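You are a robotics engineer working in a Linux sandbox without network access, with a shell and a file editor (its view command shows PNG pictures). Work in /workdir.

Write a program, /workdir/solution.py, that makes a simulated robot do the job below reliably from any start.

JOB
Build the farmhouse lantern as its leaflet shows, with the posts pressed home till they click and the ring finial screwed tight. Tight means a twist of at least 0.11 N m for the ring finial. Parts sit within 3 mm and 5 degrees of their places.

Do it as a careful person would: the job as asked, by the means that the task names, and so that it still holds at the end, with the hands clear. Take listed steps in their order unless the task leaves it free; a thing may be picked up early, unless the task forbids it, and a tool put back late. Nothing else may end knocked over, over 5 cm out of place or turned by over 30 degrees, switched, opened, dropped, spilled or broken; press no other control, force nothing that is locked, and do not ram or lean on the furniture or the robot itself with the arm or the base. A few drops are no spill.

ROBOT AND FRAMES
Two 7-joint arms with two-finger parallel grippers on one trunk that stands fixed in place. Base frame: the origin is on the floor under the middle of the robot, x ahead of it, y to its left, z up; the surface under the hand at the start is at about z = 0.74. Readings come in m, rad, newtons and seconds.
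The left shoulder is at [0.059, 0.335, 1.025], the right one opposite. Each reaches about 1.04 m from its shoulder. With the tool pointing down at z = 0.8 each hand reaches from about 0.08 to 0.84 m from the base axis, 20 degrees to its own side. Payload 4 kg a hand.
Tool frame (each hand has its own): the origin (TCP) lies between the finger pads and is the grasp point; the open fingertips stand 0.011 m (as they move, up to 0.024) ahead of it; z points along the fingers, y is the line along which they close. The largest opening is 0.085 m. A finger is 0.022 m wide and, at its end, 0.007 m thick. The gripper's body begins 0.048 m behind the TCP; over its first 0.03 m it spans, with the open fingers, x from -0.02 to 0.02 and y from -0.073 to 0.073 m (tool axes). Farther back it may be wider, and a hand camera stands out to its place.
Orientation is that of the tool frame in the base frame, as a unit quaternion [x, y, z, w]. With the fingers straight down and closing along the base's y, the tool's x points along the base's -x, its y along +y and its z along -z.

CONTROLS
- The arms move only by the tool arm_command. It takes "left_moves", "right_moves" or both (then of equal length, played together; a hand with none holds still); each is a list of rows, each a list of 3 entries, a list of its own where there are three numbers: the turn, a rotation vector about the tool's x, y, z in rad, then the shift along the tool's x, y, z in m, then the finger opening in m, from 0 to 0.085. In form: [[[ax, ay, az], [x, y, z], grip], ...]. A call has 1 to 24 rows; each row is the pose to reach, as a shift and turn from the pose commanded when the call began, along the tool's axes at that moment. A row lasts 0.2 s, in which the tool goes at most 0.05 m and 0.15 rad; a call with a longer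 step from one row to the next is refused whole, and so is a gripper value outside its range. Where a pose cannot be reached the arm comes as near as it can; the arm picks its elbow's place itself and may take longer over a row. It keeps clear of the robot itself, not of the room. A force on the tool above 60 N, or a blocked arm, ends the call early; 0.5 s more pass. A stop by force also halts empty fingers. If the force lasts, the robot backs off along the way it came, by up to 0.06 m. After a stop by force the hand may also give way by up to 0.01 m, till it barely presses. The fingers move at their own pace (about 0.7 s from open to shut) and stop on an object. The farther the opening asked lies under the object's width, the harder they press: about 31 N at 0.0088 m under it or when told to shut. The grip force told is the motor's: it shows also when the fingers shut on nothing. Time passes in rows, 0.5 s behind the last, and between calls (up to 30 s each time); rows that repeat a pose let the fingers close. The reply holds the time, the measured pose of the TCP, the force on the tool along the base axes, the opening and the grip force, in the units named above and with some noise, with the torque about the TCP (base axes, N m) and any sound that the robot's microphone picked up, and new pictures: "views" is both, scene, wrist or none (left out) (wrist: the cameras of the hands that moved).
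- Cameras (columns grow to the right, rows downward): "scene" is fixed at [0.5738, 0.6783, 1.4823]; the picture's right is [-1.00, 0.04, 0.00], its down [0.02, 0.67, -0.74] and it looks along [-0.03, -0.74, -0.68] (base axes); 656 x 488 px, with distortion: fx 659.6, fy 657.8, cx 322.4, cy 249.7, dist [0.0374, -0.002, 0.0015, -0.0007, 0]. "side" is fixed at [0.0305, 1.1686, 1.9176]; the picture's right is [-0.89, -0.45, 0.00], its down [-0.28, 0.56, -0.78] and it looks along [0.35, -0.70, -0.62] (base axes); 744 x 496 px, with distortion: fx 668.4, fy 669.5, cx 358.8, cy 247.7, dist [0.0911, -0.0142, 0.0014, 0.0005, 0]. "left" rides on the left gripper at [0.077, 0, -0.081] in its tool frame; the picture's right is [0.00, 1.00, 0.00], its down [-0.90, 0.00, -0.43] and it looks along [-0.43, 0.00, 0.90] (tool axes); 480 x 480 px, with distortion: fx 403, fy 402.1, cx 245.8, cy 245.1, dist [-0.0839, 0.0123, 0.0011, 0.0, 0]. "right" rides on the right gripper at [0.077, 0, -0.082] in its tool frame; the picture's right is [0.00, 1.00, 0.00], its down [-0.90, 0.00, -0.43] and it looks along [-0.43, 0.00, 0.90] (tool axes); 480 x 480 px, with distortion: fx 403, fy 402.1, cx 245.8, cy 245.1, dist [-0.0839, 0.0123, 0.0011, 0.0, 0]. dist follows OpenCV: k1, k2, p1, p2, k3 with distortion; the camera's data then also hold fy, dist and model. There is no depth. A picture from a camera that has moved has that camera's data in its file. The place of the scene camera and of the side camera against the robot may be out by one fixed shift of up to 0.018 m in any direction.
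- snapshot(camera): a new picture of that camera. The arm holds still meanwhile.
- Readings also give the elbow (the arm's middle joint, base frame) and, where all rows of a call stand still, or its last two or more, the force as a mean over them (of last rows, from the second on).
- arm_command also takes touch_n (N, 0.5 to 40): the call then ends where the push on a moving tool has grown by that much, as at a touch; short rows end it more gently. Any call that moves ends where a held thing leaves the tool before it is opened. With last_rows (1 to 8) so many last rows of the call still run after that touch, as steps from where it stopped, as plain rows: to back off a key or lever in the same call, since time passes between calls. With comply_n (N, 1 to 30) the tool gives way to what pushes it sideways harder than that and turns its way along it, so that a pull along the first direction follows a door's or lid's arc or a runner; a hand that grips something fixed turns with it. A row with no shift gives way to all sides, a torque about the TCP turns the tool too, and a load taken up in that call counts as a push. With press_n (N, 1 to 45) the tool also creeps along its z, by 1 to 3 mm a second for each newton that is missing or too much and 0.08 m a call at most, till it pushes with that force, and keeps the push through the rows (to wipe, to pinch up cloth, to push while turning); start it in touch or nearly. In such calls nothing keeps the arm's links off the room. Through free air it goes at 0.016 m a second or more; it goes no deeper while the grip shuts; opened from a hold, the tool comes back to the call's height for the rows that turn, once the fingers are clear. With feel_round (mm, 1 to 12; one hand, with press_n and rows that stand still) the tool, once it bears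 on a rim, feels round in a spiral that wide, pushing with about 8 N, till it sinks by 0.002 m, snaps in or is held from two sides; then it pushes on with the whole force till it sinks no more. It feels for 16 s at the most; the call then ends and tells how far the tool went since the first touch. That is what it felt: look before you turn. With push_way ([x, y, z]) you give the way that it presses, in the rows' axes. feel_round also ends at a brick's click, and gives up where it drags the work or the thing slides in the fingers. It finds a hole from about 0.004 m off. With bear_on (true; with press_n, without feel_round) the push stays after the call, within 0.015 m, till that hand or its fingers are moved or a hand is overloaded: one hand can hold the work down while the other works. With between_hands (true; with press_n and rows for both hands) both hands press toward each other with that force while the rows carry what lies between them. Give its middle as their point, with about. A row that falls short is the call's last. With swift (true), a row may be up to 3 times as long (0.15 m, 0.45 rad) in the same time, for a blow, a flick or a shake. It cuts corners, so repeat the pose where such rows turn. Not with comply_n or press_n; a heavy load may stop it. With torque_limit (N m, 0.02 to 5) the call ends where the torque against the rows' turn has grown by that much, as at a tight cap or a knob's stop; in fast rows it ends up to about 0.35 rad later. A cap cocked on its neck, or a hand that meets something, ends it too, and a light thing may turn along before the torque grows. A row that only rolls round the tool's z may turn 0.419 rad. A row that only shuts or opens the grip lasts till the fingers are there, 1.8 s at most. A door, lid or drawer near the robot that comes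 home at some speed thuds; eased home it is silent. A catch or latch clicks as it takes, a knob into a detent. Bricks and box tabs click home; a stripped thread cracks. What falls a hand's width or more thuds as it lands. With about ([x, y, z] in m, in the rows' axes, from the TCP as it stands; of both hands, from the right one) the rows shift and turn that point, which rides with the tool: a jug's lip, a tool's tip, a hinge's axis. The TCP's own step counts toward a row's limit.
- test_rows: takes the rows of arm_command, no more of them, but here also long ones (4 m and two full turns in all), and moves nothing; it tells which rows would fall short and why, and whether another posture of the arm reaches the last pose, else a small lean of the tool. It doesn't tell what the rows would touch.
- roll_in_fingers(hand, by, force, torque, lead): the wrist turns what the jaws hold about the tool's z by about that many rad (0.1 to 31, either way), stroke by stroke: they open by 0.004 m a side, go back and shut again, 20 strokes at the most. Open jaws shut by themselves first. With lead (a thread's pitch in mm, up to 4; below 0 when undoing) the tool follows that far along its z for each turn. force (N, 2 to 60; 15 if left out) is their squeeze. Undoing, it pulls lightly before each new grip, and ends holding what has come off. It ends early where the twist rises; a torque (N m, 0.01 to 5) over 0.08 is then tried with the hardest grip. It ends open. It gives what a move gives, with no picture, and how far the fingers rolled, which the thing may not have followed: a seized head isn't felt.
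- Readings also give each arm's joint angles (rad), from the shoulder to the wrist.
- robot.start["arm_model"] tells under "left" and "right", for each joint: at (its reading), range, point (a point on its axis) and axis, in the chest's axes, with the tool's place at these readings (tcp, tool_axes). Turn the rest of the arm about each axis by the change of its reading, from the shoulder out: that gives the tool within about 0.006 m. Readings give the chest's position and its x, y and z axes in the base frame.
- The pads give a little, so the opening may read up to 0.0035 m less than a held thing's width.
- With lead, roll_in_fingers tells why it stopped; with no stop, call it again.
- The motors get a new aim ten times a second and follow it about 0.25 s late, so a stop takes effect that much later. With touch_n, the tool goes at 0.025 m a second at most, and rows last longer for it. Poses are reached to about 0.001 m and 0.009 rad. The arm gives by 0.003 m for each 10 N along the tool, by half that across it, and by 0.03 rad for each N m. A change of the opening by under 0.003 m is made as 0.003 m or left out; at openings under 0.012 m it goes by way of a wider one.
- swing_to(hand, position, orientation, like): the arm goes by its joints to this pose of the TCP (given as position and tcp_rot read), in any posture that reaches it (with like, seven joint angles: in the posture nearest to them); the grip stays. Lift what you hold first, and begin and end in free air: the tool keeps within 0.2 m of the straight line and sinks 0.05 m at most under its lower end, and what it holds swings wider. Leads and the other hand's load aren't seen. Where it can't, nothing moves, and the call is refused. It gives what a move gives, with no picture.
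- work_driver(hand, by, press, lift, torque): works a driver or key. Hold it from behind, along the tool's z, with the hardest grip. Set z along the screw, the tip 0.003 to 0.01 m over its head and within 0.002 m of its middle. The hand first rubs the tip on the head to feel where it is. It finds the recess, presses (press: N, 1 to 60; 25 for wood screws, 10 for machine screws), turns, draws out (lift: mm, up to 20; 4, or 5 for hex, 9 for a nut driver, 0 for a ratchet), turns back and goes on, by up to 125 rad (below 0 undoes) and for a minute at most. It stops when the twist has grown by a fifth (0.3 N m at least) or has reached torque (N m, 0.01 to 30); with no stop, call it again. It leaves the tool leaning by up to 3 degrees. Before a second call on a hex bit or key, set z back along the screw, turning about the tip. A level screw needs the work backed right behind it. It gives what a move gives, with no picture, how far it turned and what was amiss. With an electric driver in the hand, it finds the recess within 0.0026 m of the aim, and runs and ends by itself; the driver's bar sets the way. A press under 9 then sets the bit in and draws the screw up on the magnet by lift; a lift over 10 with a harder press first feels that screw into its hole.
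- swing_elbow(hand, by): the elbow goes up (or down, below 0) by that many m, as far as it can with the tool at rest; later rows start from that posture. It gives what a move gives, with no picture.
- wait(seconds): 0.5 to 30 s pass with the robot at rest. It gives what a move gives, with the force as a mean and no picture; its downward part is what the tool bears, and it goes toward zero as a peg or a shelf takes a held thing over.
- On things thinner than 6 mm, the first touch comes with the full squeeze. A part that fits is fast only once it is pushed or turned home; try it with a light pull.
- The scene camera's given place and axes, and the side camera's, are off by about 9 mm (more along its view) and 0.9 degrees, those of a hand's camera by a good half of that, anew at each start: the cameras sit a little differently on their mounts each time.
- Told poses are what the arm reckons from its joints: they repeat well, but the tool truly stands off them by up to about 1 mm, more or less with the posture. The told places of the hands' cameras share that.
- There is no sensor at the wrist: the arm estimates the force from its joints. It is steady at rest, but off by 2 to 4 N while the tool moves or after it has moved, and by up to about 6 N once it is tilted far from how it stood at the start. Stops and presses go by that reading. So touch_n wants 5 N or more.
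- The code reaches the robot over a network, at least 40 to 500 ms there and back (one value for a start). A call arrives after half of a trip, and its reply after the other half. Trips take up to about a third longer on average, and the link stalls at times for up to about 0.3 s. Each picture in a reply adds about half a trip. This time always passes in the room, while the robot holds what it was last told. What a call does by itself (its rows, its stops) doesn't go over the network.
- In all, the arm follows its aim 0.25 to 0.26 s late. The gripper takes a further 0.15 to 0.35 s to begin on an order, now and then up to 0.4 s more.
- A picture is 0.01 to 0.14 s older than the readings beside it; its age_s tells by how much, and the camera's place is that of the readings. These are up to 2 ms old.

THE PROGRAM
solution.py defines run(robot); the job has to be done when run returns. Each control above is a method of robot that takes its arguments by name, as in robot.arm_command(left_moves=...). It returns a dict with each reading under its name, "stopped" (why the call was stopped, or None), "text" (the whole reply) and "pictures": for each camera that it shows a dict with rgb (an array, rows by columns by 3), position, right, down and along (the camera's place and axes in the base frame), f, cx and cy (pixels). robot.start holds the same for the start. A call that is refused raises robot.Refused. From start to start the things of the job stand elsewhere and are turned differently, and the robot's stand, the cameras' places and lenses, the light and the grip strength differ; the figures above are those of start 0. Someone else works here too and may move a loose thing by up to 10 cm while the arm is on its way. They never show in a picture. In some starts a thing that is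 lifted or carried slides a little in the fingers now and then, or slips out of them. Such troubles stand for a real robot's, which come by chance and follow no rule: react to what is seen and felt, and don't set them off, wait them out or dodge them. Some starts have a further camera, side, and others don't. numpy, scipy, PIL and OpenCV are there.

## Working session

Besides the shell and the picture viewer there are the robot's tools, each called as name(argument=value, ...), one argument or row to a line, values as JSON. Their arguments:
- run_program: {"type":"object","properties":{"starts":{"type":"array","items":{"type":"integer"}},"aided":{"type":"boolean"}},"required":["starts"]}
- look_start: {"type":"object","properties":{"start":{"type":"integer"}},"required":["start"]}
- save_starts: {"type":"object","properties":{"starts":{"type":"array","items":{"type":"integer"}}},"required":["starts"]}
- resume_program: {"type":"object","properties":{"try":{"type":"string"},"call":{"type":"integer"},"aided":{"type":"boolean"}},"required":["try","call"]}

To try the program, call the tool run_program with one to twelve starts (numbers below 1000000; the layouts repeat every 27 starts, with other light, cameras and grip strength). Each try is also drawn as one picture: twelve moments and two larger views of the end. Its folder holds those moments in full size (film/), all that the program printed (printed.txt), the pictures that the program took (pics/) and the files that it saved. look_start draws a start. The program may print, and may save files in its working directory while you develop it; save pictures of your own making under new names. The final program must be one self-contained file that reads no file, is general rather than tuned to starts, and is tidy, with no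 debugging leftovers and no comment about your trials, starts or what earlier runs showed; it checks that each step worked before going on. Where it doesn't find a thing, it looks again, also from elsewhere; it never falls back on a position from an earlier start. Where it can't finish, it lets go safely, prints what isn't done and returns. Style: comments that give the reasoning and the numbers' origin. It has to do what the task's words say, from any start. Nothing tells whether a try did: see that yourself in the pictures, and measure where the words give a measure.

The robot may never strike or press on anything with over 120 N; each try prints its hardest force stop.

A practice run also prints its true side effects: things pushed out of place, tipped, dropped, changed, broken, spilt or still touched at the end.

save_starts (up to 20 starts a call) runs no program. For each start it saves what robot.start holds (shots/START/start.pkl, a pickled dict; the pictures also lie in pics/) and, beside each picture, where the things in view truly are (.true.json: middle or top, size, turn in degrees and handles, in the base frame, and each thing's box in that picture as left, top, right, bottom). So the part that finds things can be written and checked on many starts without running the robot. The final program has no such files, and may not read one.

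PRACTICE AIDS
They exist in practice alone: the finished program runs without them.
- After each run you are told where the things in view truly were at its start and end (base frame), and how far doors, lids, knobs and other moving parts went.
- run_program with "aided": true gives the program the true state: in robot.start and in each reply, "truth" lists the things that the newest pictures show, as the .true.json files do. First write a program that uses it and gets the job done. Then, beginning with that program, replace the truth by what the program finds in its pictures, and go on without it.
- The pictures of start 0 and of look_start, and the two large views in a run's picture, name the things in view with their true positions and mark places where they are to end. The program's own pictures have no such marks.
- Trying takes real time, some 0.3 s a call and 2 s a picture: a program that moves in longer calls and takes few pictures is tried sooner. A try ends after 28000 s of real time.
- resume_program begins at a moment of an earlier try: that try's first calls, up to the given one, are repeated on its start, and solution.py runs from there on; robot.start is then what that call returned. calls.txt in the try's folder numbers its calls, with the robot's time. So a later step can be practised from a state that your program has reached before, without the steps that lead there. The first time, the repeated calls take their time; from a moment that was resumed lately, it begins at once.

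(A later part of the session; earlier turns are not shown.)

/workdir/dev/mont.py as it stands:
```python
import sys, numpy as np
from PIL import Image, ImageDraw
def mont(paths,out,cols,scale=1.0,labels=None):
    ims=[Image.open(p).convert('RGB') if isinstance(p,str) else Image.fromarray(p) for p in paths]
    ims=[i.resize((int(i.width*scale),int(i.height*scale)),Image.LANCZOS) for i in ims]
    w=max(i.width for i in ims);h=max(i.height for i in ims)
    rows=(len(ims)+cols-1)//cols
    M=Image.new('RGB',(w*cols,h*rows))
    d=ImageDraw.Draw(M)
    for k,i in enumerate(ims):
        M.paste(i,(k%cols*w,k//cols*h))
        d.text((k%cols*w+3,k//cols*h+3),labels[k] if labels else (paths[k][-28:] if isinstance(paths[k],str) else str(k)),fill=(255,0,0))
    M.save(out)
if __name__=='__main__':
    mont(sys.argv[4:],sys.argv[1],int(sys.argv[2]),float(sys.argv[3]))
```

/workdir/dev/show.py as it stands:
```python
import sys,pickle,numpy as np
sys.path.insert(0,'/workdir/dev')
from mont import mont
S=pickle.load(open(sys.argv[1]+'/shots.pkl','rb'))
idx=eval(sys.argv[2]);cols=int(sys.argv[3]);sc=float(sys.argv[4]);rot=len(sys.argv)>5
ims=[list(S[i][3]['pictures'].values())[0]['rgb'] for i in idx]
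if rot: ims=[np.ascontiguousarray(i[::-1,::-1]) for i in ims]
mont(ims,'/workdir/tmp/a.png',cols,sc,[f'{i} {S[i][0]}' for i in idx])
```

View /workdir/tmp/b.png

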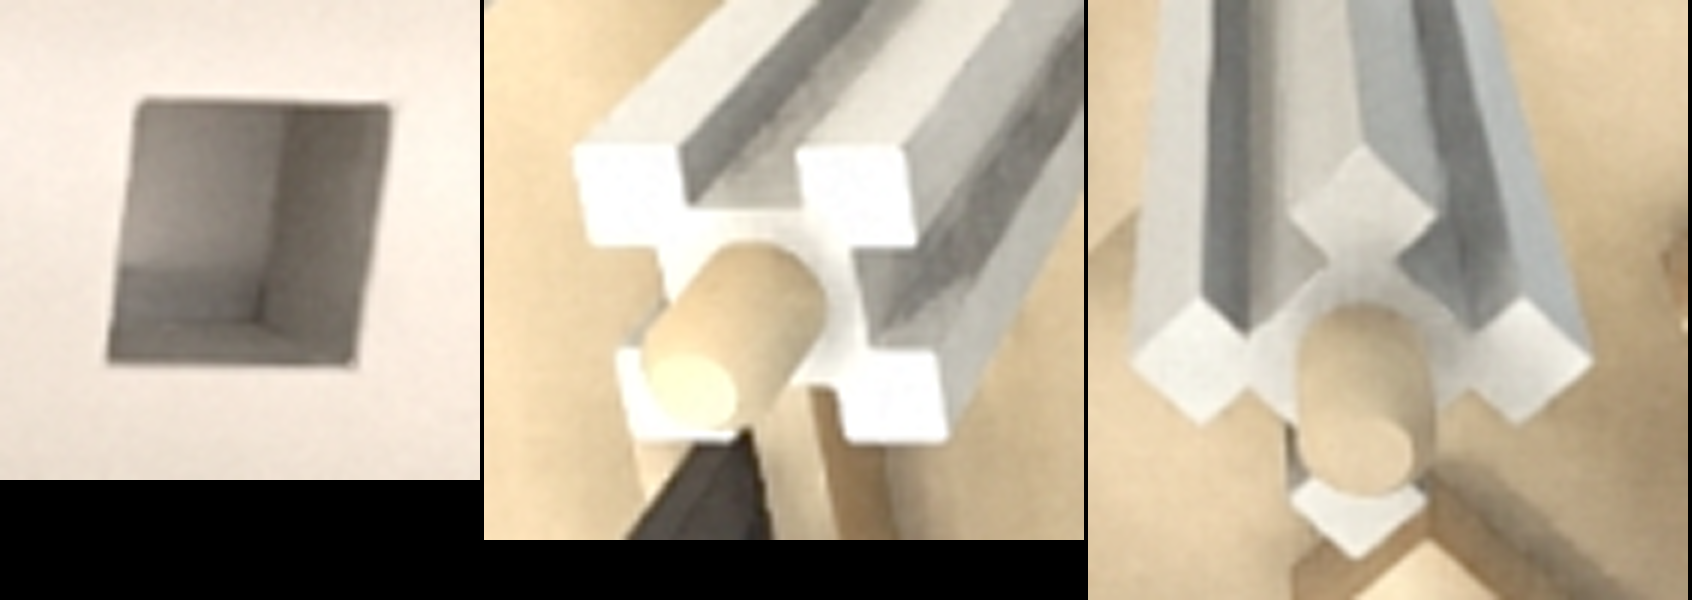

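View /workdir/tmp/a.png

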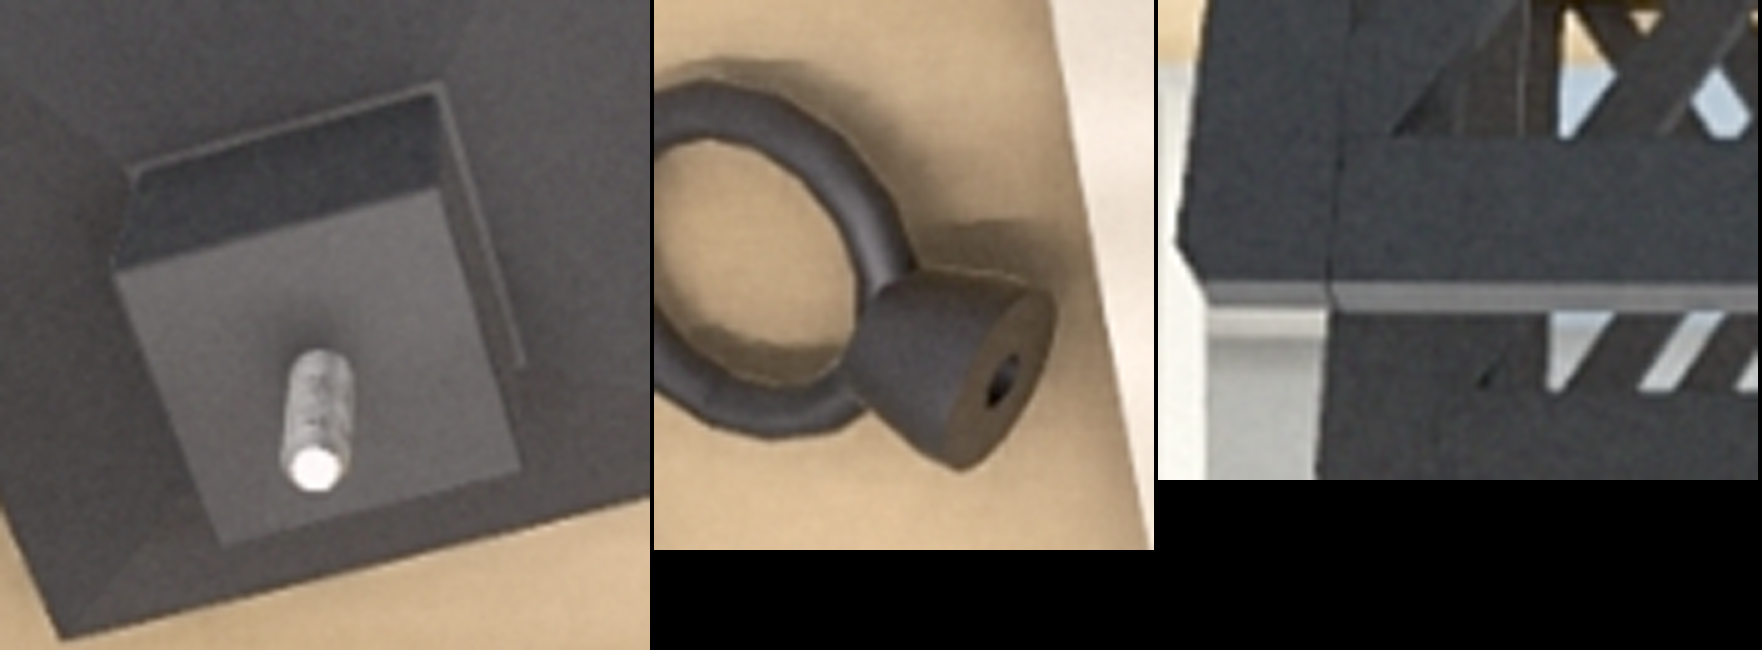

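```bash
cd /workdir; mkdir -p src; cat > src/a_geom.py <<'E'
import cv2
import numpy as np
from scipy.spatial import ConvexHull
from scipy.spatial.transform import Rotation

MM = 0.001
DEG = np.pi / 180
X, Y, Z = np.eye(3)


# --------------------------------------------------------------------------------------
# Rigid motions, as 4 x 4 matrices
# --------------------------------------------------------------------------------------

def norm(v):
    return np.linalg.norm(v, axis=-1)


def unit(v):
    v = np.asarray(v, float)
    return v / np.maximum(norm(v), 1e-12)[..., None]


def pose(axes=None, place=(0, 0, 0)):
    T = np.eye(4)
    if axes is not None:
        T[:3, :3] = axes
    T[:3, 3] = place
    return T


def shift(*by):
    return pose(place=by[0] if len(by) == 1 else by)


def turn(rotation_vector):
    return pose(cv2.Rodrigues(np.asarray(rotation_vector, float))[0])


def turn_about(point, rotation_vector):
    return shift(point) @ turn(rotation_vector) @ shift(-np.asarray(point))


def inv(T):
    return pose(T[:3, :3].T, -T[:3, :3].T @ T[:3, 3])


def apply(T, points):
    return np.asarray(points, float) @ T[:3, :3].T + T[:3, 3]


def rotvec(T):
    return Rotation.from_matrix(T[:3, :3]).as_rotvec()


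def to_six(T):
    return np.r_[rotvec(T), T[:3, 3]]


def from_six(v):
    return shift(v[3:]) @ turn(v[:3])


def angle_between(a, b):
    return float(np.arctan2(norm(np.cross(a, b)), np.dot(a, b)))


def swing(a, b):
    """The shortest turn that takes direction a to direction b."""
    return turn(unit(np.cross(a, b)) * angle_between(a, b))


def wrap(angle, period=2 * np.pi):
    return (angle + period / 2) % period - period / 2


def heading(v):
    return float(np.arctan2(v[1], v[0]))


def level(angle):
    """The horizontal unit vector with this heading."""
    return np.array([np.cos(angle), np.sin(angle), 0.0])


def upright(place, yaw=0.0):
    return shift(place) @ turn(Z * yaw)


def tilt_of(T):
    return angle_between(T[:3, 2], Z)


def yaw_of(T):
    return heading((swing(T[:3, 2], Z) @ T)[:3, 0])


# --------------------------------------------------------------------------------------
# Shapes: sampled edges (to compare with pictures) and convex solids (to hide and to hit)
# --------------------------------------------------------------------------------------

def rectangle(half_x, half_y, z, x=0.0, y=0.0):
    return np.array([[x + a * half_x, y + b * half_y, z] for a, b in ((1, -1), (1, 1), (-1, 1), (-1, -1))])


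def circle(radius, z, x=0.0, y=0.0, count=None):
    count = count or int(np.clip(radius * 2, 16, 48))
    a = np.arange(count) * 2 * np.pi / count
    return np.c_[x + radius * np.cos(a), y + radius * np.sin(a), np.full(count, float(z))]


def box(half_x, half_y, low, high, x=0.0, y=0.0):
    return np.vstack([rectangle(half_x, half_y, low, x, y), rectangle(half_x, half_y, high, x, y)])


class Solid:
    """The convex hull of some points (m), kept as planes: normals @ p <= offsets inside."""

    def __init__(self, corners):
        hull = ConvexHull(corners)
        planes = np.unique(np.round(hull.equations, 6), axis=0)
        self.corners = np.asarray(corners)[hull.vertices]
        self.normals, self.offsets = planes[:, :3], -planes[:, 3]
        self.middle = self.corners.mean(0)
        self.radius = norm(self.corners - self.middle).max()

    def distance(self, points):
        """Below zero inside; outside never more than the true distance."""
        return (points @ self.normals.T - self.offsets).max(-1)

    def hides(self, eye, points, grow):
        """Which points lie behind this solid, grown by a margin, as seen from the eye."""
        rays = points - eye
        towards = self.middle - eye
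        near = norm(np.cross(rays, towards)) < (self.radius + 2 * abs(grow)) * norm(rays)
        hidden = np.zeros(len(points), bool)
        if near.any():
            rate = rays[near] @ self.normals.T
            room = self.offsets + grow - self.normals @ eye
            at = room / np.where(np.abs(rate) < 1e-12, 1e-12, rate)
            enter = np.where(rate < 0, at, 0.0).max(1)
            leave = np.where(rate >= 0, at, np.inf).min(1)
            hidden[near] = (enter < leave) & (enter < 1 - 3 * max(grow, 0) / norm(rays[near]))
        return hidden


class Shape:
    """Built from measures in mm. Every edge sample knows the normals of its two faces, which
    tell from any side whether it is an outline, a crease or hidden."""

    SPACING = 2.0

    def __init__(self, dark=False):
        self.dark = dark
        self.solids = []
        self.samples = np.zeros((0, 15))

    def edge(self, a, b, face, other_face, sharp=True, coarse=True):
        a, b = np.asarray(a, float), np.asarray(b, float)
        count = max(1, round(norm(b - a) / self.SPACING))
        points = a + (np.arange(count)[:, None] + 0.5) / count * (b - a)
        rest = np.r_[unit(b - a), unit(face), unit(other_face), sharp, coarse, len(self.samples)]
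        self.samples = np.vstack([self.samples, np.c_[points * MM, np.tile(rest, (count, 1))]])

    def solid(self, *corners):
        self.solids.append(Solid(np.vstack(corners) * MM))

    def loft(self, low, high, draw="low high sides", hole=False, smooth=False, solid=True, below=None, above=None):
        """The wall between two loops that run anticlockwise. below and above are the loops that
        the surface goes on to, where it doesn't end in a flat cap."""
        def walls(a, b):
            return unit(np.cross(np.roll(a + b, -1, 0) - a - b, b - a)) * (-1 if hole else 1)

        axis = unit(np.cross(low - low.mean(0), np.roll(low, -1, 0) - low.mean(0)).sum(0))
        wall = walls(low, high)
        under = np.tile(-axis, (len(low), 1)) if below is None else walls(below, low)
        over = np.tile(axis, (len(low), 1)) if above is None else walls(high, above)
        for i in range(len(low)):
            j = (i + 1) % len(low)
            if "low" in draw:
                self.edge(low[i], low[j], wall[i], under[i], sharp="soft" not in draw)
            if "high" in draw:
                self.edge(high[i], high[j], wall[i], over[i], sharp="soft" not in draw)
            if "sides" in draw and not hole:
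                self.edge(low[j], high[j], wall[i], wall[j], sharp=not smooth)
        if solid and not hole:
            self.solid(low[::max(1, len(low) // 16)], high[::max(1, len(low) // 16)])

    def torus(self, radius, tube, where=np.eye(4), count=48):
        """A ring round the z axis of where (whose place is in mm)."""
        a = np.linspace(0, 2 * np.pi, 24, endpoint=False)
        loops = [apply(where, circle(radius + tube * np.cos(b), tube * np.sin(b), count=count)) for b in a]
        for k in range(len(loops)):
            ahead = np.roll(loops[k], -1, 0) - loops[k]
            faces = [unit(np.cross(ahead, loops[(k + d + 1) % len(a)] - loops[(k + d) % len(a)])) for d in (-1, 0)]
            rows = np.c_[(loops[k] + ahead / 2) * MM, unit(ahead), faces[0], faces[1], np.zeros(count), np.ones(count), np.full(count, len(self.samples))]
            self.samples = np.vstack([self.samples, rows])
        step = count // 12
        for i in range(0, count, step):
            self.solid(*[loop[[i, (i + step) % count]] for loop in loops[::3]])
E
cat > src/b_view.py <<'E'


# --------------------------------------------------------------------------------------
# Pictures, and fitting shapes to their edges
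# --------------------------------------------------------------------------------------

class Unknown:
    """A pose to be estimated, with its prior spread about and along its own axes."""

    def __init__(self, T, turn_sigma, shift_sigma):
        self.T = self.prior = np.array(T, float)
        self.sigma = np.r_[np.broadcast_to(turn_sigma, 3), np.broadcast_to(shift_sigma, 3)]
        self.spread = self.sigma


class Inverse:
    """The inverse of an Unknown, as a link in a chain of poses."""

    def __init__(self, of):
        self.of = of

    @property
    def T(self):
        return inv(self.of.T)


def matrix(link):
    return link if isinstance(link, np.ndarray) else link.T


def product(chain):
    T = np.eye(4)
    for link in chain:
        T = T @ matrix(link)
    return T


def backwards(chain):
    return [inv(k) if isinstance(k, np.ndarray) else k.of if isinstance(k, Inverse) else Inverse(k) for k in chain[::-1]]


class View:
    """One picture. chain is the camera's pose as a product of known and unknown poses; screens
    lists (solids, pose in the camera's frame) of what rides along in front of the lens."""

    def __init__(self, picture, chain, screens=()):
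        self.rgb = picture["rgb"]
        self.image = cv2.GaussianBlur(self.rgb.astype(np.float32), (0, 0), 0.6)
        self.focal = np.array([picture["f"], picture.get("fy", picture["f"])])
        self.centre = np.array([picture["cx"], picture["cy"]])
        self.dist = np.asarray(picture.get("dist", np.zeros(5)), float)
        self.size = np.array(self.rgb.shape[1::-1])
        self.chain, self.screens = list(chain), list(screens)

    @property
    def T(self):
        return product(self.chain)

    def pixels(self, points):
        """Camera frame to pixels, by OpenCV's lens model. What is behind or far aside lands far out."""
        p = np.clip(points[..., :2] / np.maximum(points[..., 2:], 1e-3), -1.5, 1.5)
        x, y = p[..., 0], p[..., 1]
        k1, k2, p1, p2, k3 = self.dist
        r2 = x * x + y * y
        radial = 1 + r2 * (k1 + r2 * (k2 + r2 * k3))
        bent = np.stack([x * radial + 2 * p1 * x * y + p2 * (r2 + 2 * x * x), y * radial + p1 * (r2 + 2 * y * y) + 2 * p2 * x * y], -1)
        return bent * self.focal + self.centre

    def project(self, points):
        return self.pixels(apply(inv(self.T), points))

    def inside(self, pixels, border=3):
        return ((pixels > border) & (pixels < self.size - 1 - border)).all(-1)

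    def on_plane(self, pixels, z):
        """The points at height z that these pixels look at."""
        K = np.array([[self.focal[0], 0, self.centre[0]], [0, self.focal[1], self.centre[1]], [0, 0, 1]])
        flat = cv2.undistortPoints(np.asarray(pixels, float).reshape(-1, 1, 2), K, self.dist)[:, 0]
        T = self.T
        rays = np.c_[flat, np.ones(len(flat))] @ T[:3, :3].T
        return T[:3, 3] + rays * ((z - T[2, 3]) / np.minimum(rays[:, 2], -1e-3))[:, None]


def sample(image, pixels):
    """Bilinear look-up for any array of pixel places."""
    flat = pixels.reshape(-1, 2).astype(np.float32)
    padded = np.pad(flat, ((0, -len(flat) % 1024), (0, 0))).reshape(-1, 1024, 2)
    values = cv2.remap(image, padded, None, cv2.INTER_LINEAR, borderMode=cv2.BORDER_REPLICATE)
    return values.reshape((-1,) + image.shape[2:])[:len(flat)].reshape(pixels.shape[:-1] + image.shape[2:])


class Sight:
    """One shape in one view. chain leads from the shape's frame to the camera's; others lists
    (solids, world pose) of the things that may stand in front of it."""

    FAINT = 2.5  # grey levels per pixel; the grain alone gives up to about 2

    def __init__(self, view, shape, chain, others=(), screens=None, weight=1.0):
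        self.view, self.shape, self.chain, self.weight = view, shape, chain, weight
        to_camera = inv(view.T)
        self.blockers = [(solids, to_camera @ T) for solids, T in others] + (view.screens if screens is None else screens)
        self.choose()

    def choose(self):
        """Keep the edge samples that can be seen from the camera."""
        M = product(self.chain)
        eye = inv(M)[:3, 3]
        s = self.shape.samples
        towards = unit(eye - s[:, :3])
        first, second = (s[:, 6:9] * towards).sum(1), (s[:, 9:12] * towards).sum(1)
        outline = (first > 0) != (second > 0)
        # A crease beside a face that is seen nearly edge-on merges with that face's far edge.
        keep = outline | ((s[:, 12] > 0) & (np.minimum(first, second) > 0.08))
        keep &= norm(np.cross(s[:, 3:6], towards)) > 0.05
        s, outline = s[keep], outline[keep]
        seen = self.view.inside(self.view.pixels(apply(M, s[:, :3])))
        self.in_front = len(s)
        for solid in self.shape.solids:
            seen[seen] = ~solid.hides(eye, s[seen, :3], -0.25 * MM)
        for solids, T in self.blockers:
            local, lens = apply(inv(T) @ M, s[:, :3]), inv(T)[:3, 3]
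            for solid in solids:
                seen[seen] = ~solid.hides(lens, local[seen], 0.8 * MM)
        self.samples, self.outline = s[seen], outline[seen]

    def geometry(self, M):
        """Pixels of the samples, their outward normals in the picture, and how many pixels a
        sample moves along that normal for a step in the camera's frame."""
        s = self.samples
        points = apply(M, s[:, :3])
        at = self.view.pixels(points)
        slope = np.stack([self.view.pixels(points + 1e-5 * axis) - at for axis in np.eye(3)], -1) / 1e-5
        along = np.einsum("nij,nj->ni", slope, s[:, 3:6] @ M[:3, :3].T)
        normal = unit(along[:, ::-1] * [1, -1])
        gain = np.einsum("ni,nij->nj", normal, slope)
        sign = np.where((gain * ((s[:, 6:9] + s[:, 9:12]) @ M[:3, :3].T)).sum(1) < 0, -1.0, 1.0)[:, None]
        self.length = norm(along) * self.shape.SPACING * MM
        return at, normal * sign, gain * sign

    def measure(self, reach):
        """For each sample, how far along its normal the picture's edge lies, and how clear that is."""
        self.at, self.normal, self.gain = self.geometry(product(self.chain))
        steps = np.arange(-reach - 1.5, reach + 1.6, 0.5)
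        line = self.at[:, None] + steps[:, None] * self.normal[:, None]
        beside = (self.normal[:, ::-1] * [1, -1])[:, None]
        profile = sum(sample(self.view.image, line + k * beside) for k in (-1, 0, 1)) / 3
        change = profile[:, 2:] - profile[:, :-2]
        strength = np.sqrt((change ** 2).mean(-1))
        if self.shape.dark:
            strength[self.outline[:, None] & (change.sum(-1) < 0)] = 0
        before, here, after = strength[:, :-2], strength[:, 1:-1], strength[:, 2:]
        peak = (here >= before) & (here > after) & (here > self.FAINT)
        offset = steps[2:-2] + 0.25 * (before - after) / np.minimum(before - 2 * here + after, -1e-6) * peak
        merit = peak * np.sqrt(here) * np.exp(-0.5 * (offset / (0.7 * reach)) ** 2)
        best = np.arange(len(merit)), merit.argmax(1)
        self.offset = offset[best]
        self.clear = np.where(merit[best] > 0, np.clip(here[best] / 12, 0, 1), 0.0)
        # Samples closer than two pixels tell the same thing, so they share one vote.
        self.vote = np.minimum(self.length / 2, 1.0)

    def matched(self, within=1.0):
        """The votes of the samples that lie on an edge, and the votes of all that should show."""
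        if not len(self.samples):
            return 0.0, 0.0
        self.measure(2.0)
        return float(self.vote @ ((np.abs(self.offset) < within) & (self.clear > 0.25))), float(self.vote.sum())


def fit(sights, unknowns, reaches=(8, 6, 4, 3, 2, 2, 1.5, 1.5)):
    """Move the unknown poses till the shapes' edges lie on the pictures' edges: robust least
    squares, with the search narrowing from round to round. Returns the share that matched."""
    # One edge is found to about 0.15 px, but its samples all err alike; 1 px for each sample
    # keeps the priors at their proper weight.
    column = {id(u): 6 * k for k, u in enumerate(unknowns)}
    prior = np.concatenate([u.sigma for u in unknowns]) ** -2
    for number, reach in enumerate(reaches):
        rows, offsets, weights = [np.zeros((0, len(prior)))], [np.zeros(0)], [np.zeros(0)]
        for sight in sights:
            if number in (2, 4):
                sight.choose()
            if not len(sight.samples):
                continue
            sight.measure(reach)
            row = np.zeros((len(sight.samples), len(prior)))
            for k, link in enumerate(sight.chain):
                inverted = isinstance(link, Inverse)
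                start = column.get(id(link.of if inverted else link))
                if start is not None:
                    cut = k if inverted else k + 1
                    gain = sight.gain @ product(sight.chain[:cut])[:3, :3]
                    points = apply(product(sight.chain[cut:]), sight.samples[:, :3])
                    row[:, start:start + 6] += np.c_[np.cross(points, gain), gain] * (-1 if inverted else 1)
            rows.append(row)
            offsets.append(sight.offset)
            weights.append(sight.clear * sight.vote * sight.weight)
        J, r, w = np.vstack(rows), np.concatenate(offsets), np.concatenate(weights)
        away = np.concatenate([to_six(inv(u.prior) @ u.T) for u in unknowns])
        step = np.zeros(len(prior))
        for scale in (0.8, 0.5, 0.3, 0.25):
            robust = w / (1 + ((r - J @ step) / (scale * reach)) ** 2) ** 2
            H = J.T @ (J * robust[:, None]) + np.diag(prior)
            step = np.linalg.solve(H, J.T @ (robust * r) - prior * away)
        spread = np.sqrt(np.diag(np.linalg.inv(H)))
        for k, u in enumerate(unknowns):
            u.T = u.T @ from_six(step[6 * k:6 * k + 6])
            u.spread = spread[6 * k:6 * k + 6]
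    hits, total = np.sum([sight.matched() for sight in sights], 0)
    return hits / max(total, 1.0)
E
cat > dev/explib.py <<'E'

import pickle
DOWN=np.diag([-1.,1,-1])
def tool(place,yaw=180,lean=0):
    """yaw: heading of tool x (camera side), lean: tool z tipped toward the camera side by deg"""
    return shift(place)@turn(Z*(yaw*DEG+np.pi))@pose(DOWN)@turn(Y*lean*DEG)
def untwist(T):
    S=swing(-Z,T[:3,2]); return rotvec(S),heading((inv(S)@T)[:3,0])
MOUNT={'left':np.array([0.077,0,-0.0806]),'right':np.array([0.077,0,-0.082])}
CAMA=np.array([-0.431,0,0.902])
SHOTS=[]
def dump(): pickle.dump(SHOTS,open('shots.pkl','wb'))
class Rig:
    def __init__(s,robot):
        s.r=robot;s.last=robot.start;s.L=Arm(s,'left');s.R=Arm(s,'right');s.truth={}
        s.note(robot.start)
    def note(s,r):
        if 'truth' in r:
            t=r['truth']; t=t['things'] if isinstance(t,dict) else t
            seen={}
            for k in t: seen.setdefault(k['name'],[]).append(k)
            s.truth.update(seen)
    def call(s,name,**kw):
        r=getattr(s.r,name)(**kw); s.note(r)
        if 'left_position' in r: s.last=r
        return r
    def snap(s,cam,name=None):
        r=s.call('snapshot',camera=cam); SHOTS.append((name,cam,dict(s.last),dict(r))); return r
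    def tr(s,n): return [(k['centre'],k['yaw'],k['tilt']) for k in s.truth.get(n,[])]
class Arm:
    def __init__(s,rig,h):
        s.rig=rig;s.h=h;s.g=0.085;s.S=np.array([0.06,0.33 if h=='left' else -0.33,1.0248])
        s.psi=None
    @property
    def T(s): return pose(Rotation.from_quat(s.rig.last[s.h+'_tcp_rot']).as_matrix(),s.rig.last[s.h+'_position'])
    def cmd(s,rows,**kw):
        return s.rig.call('arm_command',**{s.h+'_moves':rows},**kw)
    def go(s,T,g=None,step=0.04,astep=0.13,hold=0,**kw):
        if g is not None: s.g=g
        A=s.T; a,ya=untwist(A); b,yb=untwist(T)
        q7=s.rig.last[s.h+'_joint angles'][6]*(1 if s.h=='right' else -1)
        ra=heading(A[:3,3]-s.S); rb=heading(T[:3,3]-s.S)
        ya=ra+q7+wrap(ya-ra-q7); yb=rb+wrap(yb-rb)
        if abs(wrap(yb-ya))<0.5: yb=ya+wrap(yb-ya)
        n=max(1,int(np.ceil(norm(T[:3,3]-A[:3,3])/step)),int(np.ceil((norm(b-a)+abs(yb-ya))/astep)))
        P=[shift(A[:3,3]+(T[:3,3]-A[:3,3])*k/n)@turn(a+(b-a)*k/n)@tool([0,0,0],(ya+(yb-ya)*k/n)/DEG) for k in range(1,n+1)]
        P+=[P[-1]]*hold
        while P:
            rows=[]
            for Q in P[:20]:
                D=inv(A)@Q; rows.append([rotvec(D),D[:3,3],s.g])
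            A=P[:20][-1];P=P[20:]
            r=s.cmd(rows,**kw)
            if r['stopped']: print(s.h,'STOP',r['stopped']);return r
            if 'reach' in r['text']: print([l for l in r['text'].split('\n') if 'reach' in l]);A=s.T
        return r
    def rel(s,d,n=None,w=(0,0,0),hold=0,**kw):
        R=s.T[:3,:3]; d=R.T@np.array(d,float); w=R.T@np.array(w,float)
        n=n or max(1,int(np.ceil(norm(d)/0.02)))
        rows=[[w*k/n,d*k/n,s.g] for k in range(1,n+1)]
        return s.cmd(rows+[rows[-1]]*hold,**kw)
    def grip(s,g,**kw):
        s.g=g; r=s.cmd([[[0,0,0],[0,0,0],g]],**kw); s.say('grip'); return r
    def say(s,m=''):
        r=s.rig.last;h=s.h
        extra=[l for l in r['text'].split('\n') if not l.startswith(('left_','right_','chest','t:','left joints','right joints','truth'))]
        print(m,'t',r['t'],r[h+'_position'],'F',r[h+'_force'],'M',r[h+'_moment'],'o',r[h+'_opening'],r[h+'_gripper_force'],r['stopped'] or '',extra or '')
    def view(s,target,dist,yaw,lean):
        T=tool([0,0,0],yaw,lean); R=T[:3,:3]
        T[:3,3]=np.array(target)-R@CAMA*dist-R@MOUNT[s.h]; return T
    def look(s,target,dist,yaw,lean,name=None,**kw):
        s.go(s.view(target,dist,yaw,lean),hold=1,**kw); return s.snap(name)
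    def snap(s,name=None): return s.rig.snap(s.h,name)
E
cat src/a_geom.py dev/explib.py > solution.py; cat >> solution.py <<'E'
def run(robot):
    G=Rig(robot);L,R=G.L,G.R
    print(str(robot.start.get('truth'))[:300])
    B=np.array(G.tr('lantern base')[0][0])+[0,0,0.012]
    for A,O,sg in ((R,L,-1),(L,R,1)):
        O.go(tool([0.42,-sg*0.42,1.1],0,10))
        A.go(tool([0.5,sg*0.15,1.05],-sg*25,15))
        for d,yaw,lean in [(0.36,0,25),(0.25,0,25),(0.25,-sg*30,5),(0.27,-sg*90,10),(0.27,-sg*90,30),(0.27,sg*60,5),(0.27,-sg*160,0),(0.3,-sg*30,45),(0.19,0,20)]:
            A.look(B,d,yaw,lean,'cal')
        A.go(tool([0.42,sg*0.2,0.92],0,0))
        for g in (0.085,0.07,0.055,0.04,0.025,0.012,0.0):
            A.grip(g);A.snap('finger%g'%g)
        A.grip(0.085)
    # the left hand seen by the right camera
    L.go(tool([0.45,0.1,0.95],0,0))
    for g,yaw in ((0.085,0),(0.085,-90),(0.006,-90),(0.006,0)):
        L.go(tool([0.45,0.1,0.95],yaw,0),g=g,hold=3)
        R.look([0.45,0.1,1.04],0.36,90,100,'hand')
    dump()
E
```

```text
(no output)
```

run_program(
  starts=[21],
  aided=true,
)

```text
start 21: the program ran to its end; ended at 138 s after 94 calls; force stops 0; side effects: none; picture: runs/006_start21/film.png
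truly, at the start (base frame, m): candle holder middle [0.52, -0.205, 0.762], turned -90.0 degrees; boxwood candle ring middle [0.652, -0.201, 0.757], turned -96.0 degrees; pillar candle middle [0.758, -0.207, 0.788], turned 4.0 degrees; cross panel middle [0.525, 0.305, 0.813], turned -90.0 degrees; cross panel middle [0.59, 0.305, 0.813], turned -90.0 degrees; cross panel middle [0.655, 0.305, 0.813], turned -90.0 degrees; cross panel middle [0.72, 0.305, 0.813], turned -90.0 degrees; top frame middle [0.743, -0.419, 0.759], turned -161.0 degrees; lantern roof middle [0.497, -0.375, 0.79], turned -155.0 degrees; roof disc middle [0.505, 0.103, 0.762], turned -90.0 degrees; corner post middle [0.525, 0.175, 0.83], turned -90.0 degrees; corner post middle [0.59, 0.175, 0.83], turned -90.0 degrees; corner post middle [0.655, 0.175, 0.83], turned -90.0 degrees; corner post middle [0.72, 0.175, 0.83], turned -90.0 degrees; ring finial middle [0.5, -0.133, 0.776], turned -90.0 degrees; lantern base middle [0.61, -0.015, 0.761], turned -90.0 degrees
truly, at the end (base frame, m): candle holder middle [0.52, -0.205, 0.762], turned -90.0 degrees; boxwood candle ring middle [0.652, -0.201, 0.757], turned -96.0 degrees; pillar candle middle [0.758, -0.207, 0.788], turned 4.0 degrees; cross panel middle [0.525, 0.305, 0.813], turned -90.0 degrees; cross panel middle [0.59, 0.305, 0.813], turned -90.0 degrees; cross panel middle [0.655, 0.305, 0.813], turned -90.0 degrees; cross panel middle [0.72, 0.305, 0.813], turned -90.0 degrees; top frame middle [0.743, -0.419, 0.759], turned -161.0 degrees; lantern roof middle [0.497, -0.375, 0.79], turned -155.0 degrees; roof disc middle [0.505, 0.103, 0.762], turned -90.0 degrees; corner post middle [0.525, 0.175, 0.83], turned -90.0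 degrees; corner post middle [0.59, 0.175, 0.83], turned -90.0 degrees; corner post middle [0.655, 0.175, 0.83], turned -90.0 degrees; corner post middle [0.72, 0.175, 0.83], turned -90.0 degrees; ring finial middle [0.5, -0.133, 0.776], turned -90.0 degrees; lantern base middle [0.61, -0.015, 0.761], turned -90.0 degrees
[{'name': 'candle holder', 'centre': [0.52, -0.205, 0.762], 'size': [0.054, 0.054, 0.026], 'yaw': -90.0, 'tilt': 0, 'foot_top_z': [0.749, 0.775]}, {'name': 'boxwood candle ring', 'centre': [0.652, -0.201, 0.757], 'size': [0.092, 0.088, 0.016], 'yaw': -96.0, 'tilt': 0, 'foot_top_z': [0.749, 0.765]}, 
grip t 49.8 [0.4208, -0.2001, 0.9208] F [1.3, -0.3, -0.4] M [0.04, 0.06, 0.18] o 0.0853 0.0  
grip t 51.1 [0.4208, -0.2002, 0.9207] F [1.3, -0.3, -0.5] M [0.04, 0.05, 0.18] o 0.0699 0.1  
grip t 52.5 [0.4208, -0.2002, 0.9207] F [1.4, -0.3, -0.5] M [0.04, 0.05, 0.17] o 0.0552 0.0  
grip t 54.0 [0.4208, -0.2002, 0.9207] F [1.4, -0.3, -0.5] M [0.04, 0.05, 0.18] o 0.0399 0.1  
grip t 55.4 [0.4208, -0.2002, 0.9207] F [1.4, -0.3, -0.5] M [0.04, 0.04, 0.18] o 0.0252 0.2  
grip t 56.8 [0.4208, -0.2002, 0.9207] F [1.4, -0.3, -0.5] M [0.03, 0.05, 0.18] o 0.012 0.1  
grip t 58.2 [0.4208, -0.2002, 0.9207] F [1.4, -0.3, -0.5] M [0.04, 0.06, 0.18] o 0.0 18.3  
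grip t 60.2 [0.4208, -0.2002, 0.9207] F [1.4, -0.4, -0.5] M [0.06, 0.06, 0.18] o 0.0853 0.1  
grip t 103.6 [0.4198, 0.1987, 0.9205] F [-0.2, 1.0, 1.7] M [-0.26, -0.13, -0.19] o 0.0853 0.1  
grip t 105.0 [0.4198, 0.1987, 0.9205] F [-0.1, 1.0, 1.7] M [-0.25, -0.12, -0.2] o 0.0703 0.0  
grip t 106.4 [0.4198, 0.1987, 0.9205] F [-0.2, 1.2, 1.6] M [-0.27, -0.12, -0.19] o 0.0552 0.0  
grip t 107.8 [0.4198, 0.1987, 0.9205] F [-0.1, 0.9, 1.8] M [-0.25, -0.11, -0.19] o 0.0403 0.1  
grip t 109.2 [0.4198, 0.1987, 0.9205] F [-0.1, 1.0, 1.8] M [-0.25, -0.12, -0.19] o 0.0252 0.0  
grip t 110.6 [0.4198, 0.1987, 0.9205] F [-0.2, 1.1, 1.8] M [-0.26, -0.12, -0.19] o 0.0124 0.1  
grip t 112.0 [0.4198, 0.1987, 0.9205] F [-0.1, 1.1, 1.7] M [-0.26, -0.12, -0.19] o 0.0 18.0  
grip t 114.0 [0.4198, 0.1987, 0.9205] F [-0.3, 1.1, 1.9] M [-0.26, -0.14, -0.19] o 0.0853 0.1
```

```bash
cd /workdir; python3 dev/show.py runs/006_start21 "list(range(9))+[9,12,15]" 4 0.8; cp tmp/a.png tmp/b.png;  python3 dev/show.py runs/006_start21 "range(32,36)" 4 1.05
```

```text
(no output)
```

View /workdir/tmp/b.png

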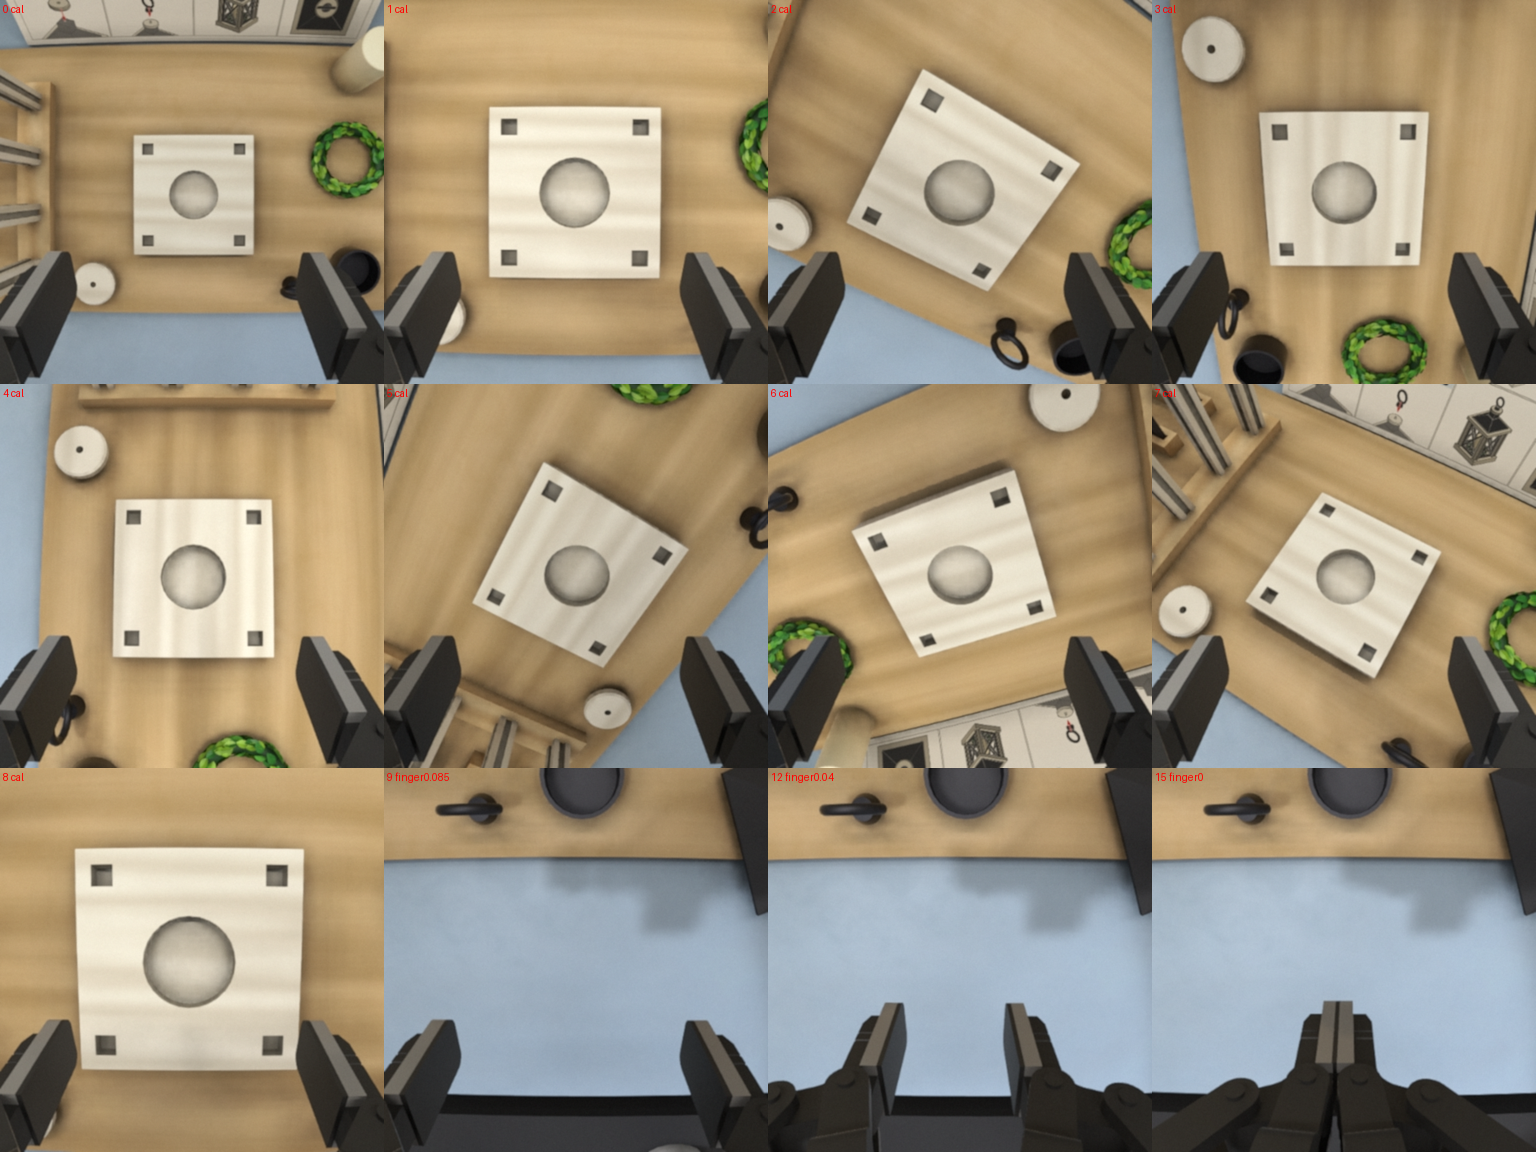

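View /workdir/tmp/a.png

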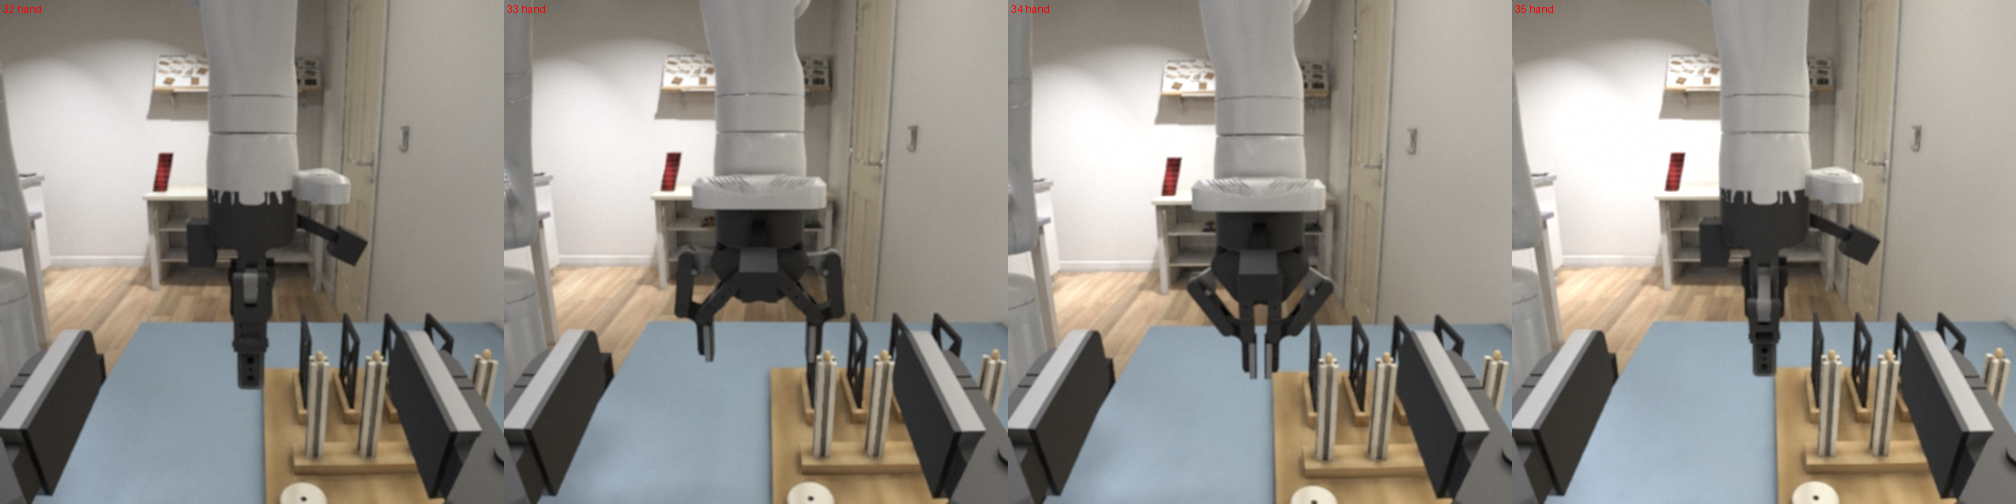

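```bash
cd /workdir; cat > dev/h.py <<'E'
import sys,pickle,glob,time
import numpy as np
np.set_printoptions(precision=2,suppress=True,linewidth=170)
for _f in sorted(glob.glob('/workdir/src/[a-z]_*.py')): exec(compile(open(_f).read(),_f,'exec'),globals())
from PIL import Image
def shots(run): return pickle.load(open(glob.glob(f'/workdir/runs/{run:03d}_*')[0]+'/shots.pkl','rb'))
def told(pic):
    u,_,v=np.linalg.svd(np.c_[pic['right'],pic['down'],pic['along']]); return pose(u@v,pic['position'])
def toolT(st,h): return pose(Rotation.from_quat(st[h+'_tcp_rot']).as_matrix(),st[h+'_position'])
def six(T): s=to_six(T); return np.r_[s[:3]/DEG,s[3:]/MM]
def draw(view,sights,scale=3,crop=None,gamma=0.8):
    im=(255*(view.rgb/255.)**gamma).astype(np.uint8)
    im=cv2.resize(im,None,fx=scale,fy=scale,interpolation=cv2.INTER_CUBIC)
    pts=[]
    for s in sights:
        if s.view is not view or not len(s.samples): continue
        s.measure(2.0)
        for a,o,c in zip(s.at,s.offset,s.clear):
            col=(0,255,0) if abs(o)<1 and c>0.25 else (255,0,0)
            cv2.circle(im,tuple(np.round(((a+0.5)*scale-0.5)*16).astype(int)),14,col,-1,cv2.LINE_AA,4)
        pts.append(s.at)
    if crop=='auto' and pts:
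        p=np.vstack(pts);lo=np.maximum(p.min(0)-12,0).astype(int);hi=(p.max(0)+12).astype(int);crop=(lo[0],lo[1],hi[0],hi[1])
    if crop and crop!='auto': im=im[crop[1]*scale:crop[3]*scale,crop[0]*scale:crop[2]*scale]
    return im
def save(ims,cols=None,path='/workdir/tmp/a.png',maxw=1900):
    cols=cols or len(ims); rows=[]
    for k in range(0,len(ims),cols):
        r=ims[k:k+cols];H=max(o.shape[0] for o in r)
        rows.append(np.hstack([np.pad(o,((0,H-o.shape[0]+2),(0,2),(0,0))) for o in r]))
    W=max(r.shape[1] for r in rows)
    M=np.vstack([np.pad(r,((0,0),(0,W-r.shape[1]),(0,0))) for r in rows])
    f=min(1,maxw/M.shape[1],1500/M.shape[0])
    if f<1: M=cv2.resize(M,None,fx=f,fy=f,interpolation=cv2.INTER_AREA)
    Image.fromarray(M).save(path)
def fitshape(make,params,free,sights,unknowns,rounds=3):
    """alternate: pose fit, then joint linear step on shape parameters (mm)"""
    for it in range(rounds):
        sh=make(**params)
        mine=[s for s in sights if getattr(s,'mine',False)]
        for s in mine: s.shape=sh; s.choose()
        fit(sights,unknowns,(4,3,2,2) if it==0 else (2,1.5,1.5))
        ders=[]
        for f in free:
            for e in (1e-3,-1e-3):
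                s2=make(**{**params,f:params[f]+e})
                if len(s2.samples)==len(sh.samples): ders.append((s2.samples[:,:3]-sh.samples[:,:3])/e);break
        key={tuple(r):i for i,r in enumerate(np.round(sh.samples,7))}
        col={id(u):6*k for k,u in enumerate(unknowns)};n=6*len(unknowns)
        Js,rs,ws=[],[],[]
        for s in sights:
            if not len(s.samples): continue
            s.measure(3.0 if it<rounds-1 else 2.0);row=np.zeros((len(s.samples),n+len(free)))
            for k,link in enumerate(s.chain):
                iv=isinstance(link,Inverse);st=col.get(id(link.of if iv else link))
                if st is not None:
                    cut=k if iv else k+1
                    g=s.gain@product(s.chain[:cut])[:3,:3];p=apply(product(s.chain[cut:]),s.samples[:,:3])
                    row[:,st:st+6]+=np.c_[np.cross(p,g),g]*(-1 if iv else 1)
            if s in mine:
                idx=[key[tuple(r)] for r in np.round(s.samples,7)];g=s.gain@product(s.chain)[:3,:3]
                for j,d in enumerate(ders): row[:,n+j]=(g*d[idx]).sum(1)
            Js.append(row);rs.append(s.offset);ws.append(s.clear*s.vote)
        J,r,w=np.vstack(Js),np.concatenate(rs),np.concatenate(ws)
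        prior=np.r_[np.concatenate([u.sigma for u in unknowns])**-2,np.full(len(free),0.3)]
        away=np.r_[np.concatenate([to_six(inv(u.prior)@u.T) for u in unknowns]),np.zeros(len(free))]
        step=np.zeros(len(prior))
        for sc in (3,2,1,0.7):
            rb=w/(1+((r-J@step)/sc)**2)**2;H=J.T@(J*rb[:,None])+np.diag(prior);step=np.linalg.solve(H,J.T@(rb*r)-prior*away)
        sp=np.sqrt(np.diag(np.linalg.inv(H)))
        for k,u in enumerate(unknowns): u.T=u.T@from_six(step[6*k:6*k+6])
        for j,f in enumerate(free): params[f]+=step[n+j]
    sh=make(**params)
    for s in mine: s.shape=sh; s.choose()
    print({f:(round(float(params[f]),2),round(float(sp[n+j]),2)) for j,f in enumerate(free)},'medres',np.median(np.abs((r-J@step)[w>0.2])).round(3))
    return params
E
cat > dev/t1.py <<'E'
exec(open('/workdir/dev/h.py').read())
def mkbase(half=68,at=52,sock=6.3,rec=28,th=24):
    s=Shape(); s.loft(rectangle(half,half,-th),rectangle(half,half,0),'high')
    for a in(-1,1):
        for b in(-1,1): s.loft(rectangle(sock,sock,-10,a*at,b*at),rectangle(sock,sock,0,a*at,b*at),'high',hole=True)
    s.loft(circle(rec,-10,count=48),circle(rec,0,count=48),'high',hole=True)
    return s
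if __name__=='__main__':
  S=shots(6)
  for h in ('right','left'):
    eye=Unknown(np.eye(4),0.6*DEG,6*MM); B=Unknown(shift(0.61,-0.015,0.773),3*DEG,10*MM)
    V=[];E=[]
    for n,c,st,r in S:
        if n=='cal' and c==h:
            e=Unknown(np.eye(4),0.03*DEG,0.3*MM);E.append(e)
            V.append(View(r['pictures'][c],[told(r['pictures'][c]),e,eye]))
    sh=mkbase();SS=[Sight(v,sh,backwards(v.chain)+[B]) for v in V]
    for s in SS: s.mine=True
    t=time.time()
    print(fit(SS,[eye,B]+E,(16,12,8,6,4,3,2,2)),time.time()-t)
    fitshape(mkbase,dict(half=68,at=52,sock=6.3,rec=28),['half','at','sock','rec'],SS,[eye,B]+E)
    print(h,'eye',six(eye.T),'B',six(inv(B.prior)@B.T))
    for e,s in zip(E,SS): print('   ',six(e.T),s.matched())
  save([draw(V[i],SS,2) for i in (2,8)])
E
python3 dev/t1.py
```

```text
0.998371335504886 0.1842644214630127
{'half': (68.13, 0.19), 'at': (52.07, 0.15), 'sock': (6.34, 0.03), 'rec': (27.76, 0.08)} medres 0.06
right eye [-0.45 -0.04 -0.05  4.32  0.53 -3.8 ] B [-0.01 -0.02 -0.07 -1.09 -0.58  0.12]
    [-0.   -0.   -0.   -0.07  0.04  0.16] (408.0, 408.0)
    [-0.   -0.    0.   -0.06 -0.02 -0.  ] (464.0, 464.0)
    [ 0.    0.   -0.    0.06 -0.06 -0.14] (376.0, 376.0)
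    [ 0.    0.   -0.    0.03 -0.08 -0.12] (386.0, 386.0)
    [ 0.   -0.   -0.    0.02 -0.06 -0.04] (422.0, 422.0)
    [-0.    0.   -0.    0.07  0.1  -0.09] (376.0, 376.0)
    [-0.   -0.01  0.   -0.18  0.02 -0.02] (444.0, 444.0)
    [-0.    0.01  0.    0.11  0.01  0.04] (366.0, 366.0)
    [-0.    0.    0.    0.03  0.05  0.2 ] (432.0, 438.0)
1.0 0.16969847679138184
{'half': (68.05, 0.19), 'at': (52.09, 0.14), 'sock': (6.43, 0.03), 'rec': (27.83, 0.08)} medres 0.059
left eye [-0.48 -0.84 -0.26 -2.93 -3.3   5.88] B [ 0.01  0.01 -0.14  0.23  1.51 -1.41]
    [-0.    0.   -0.    0.06  0.05 -0.02] (412.0, 412.0)
    [ 0.   -0.01 -0.   -0.14 -0.05 -0.04] (464.0, 464.0)
    [ 0.    0.   -0.    0.1  -0.1   0.13] (376.0, 376.0)
    [-0.    0.    0.01  0.09  0.03 -0.12] (386.0, 386.0)
    [-0.   -0.01  0.   -0.21  0.02  0.04] (428.0, 428.0)
    [-0.01 -0.   -0.01 -0.1   0.1   0.02] (378.0, 378.0)
    [-0.    0.01 -0.    0.15 -0.   -0.07] (446.0, 446.0)
    [ 0.   -0.    0.   -0.07 -0.04  0.05] (364.0, 364.0)
    [ 0.    0.   -0.    0.1  -0.02  0.03] (436.0, 436.0)
```

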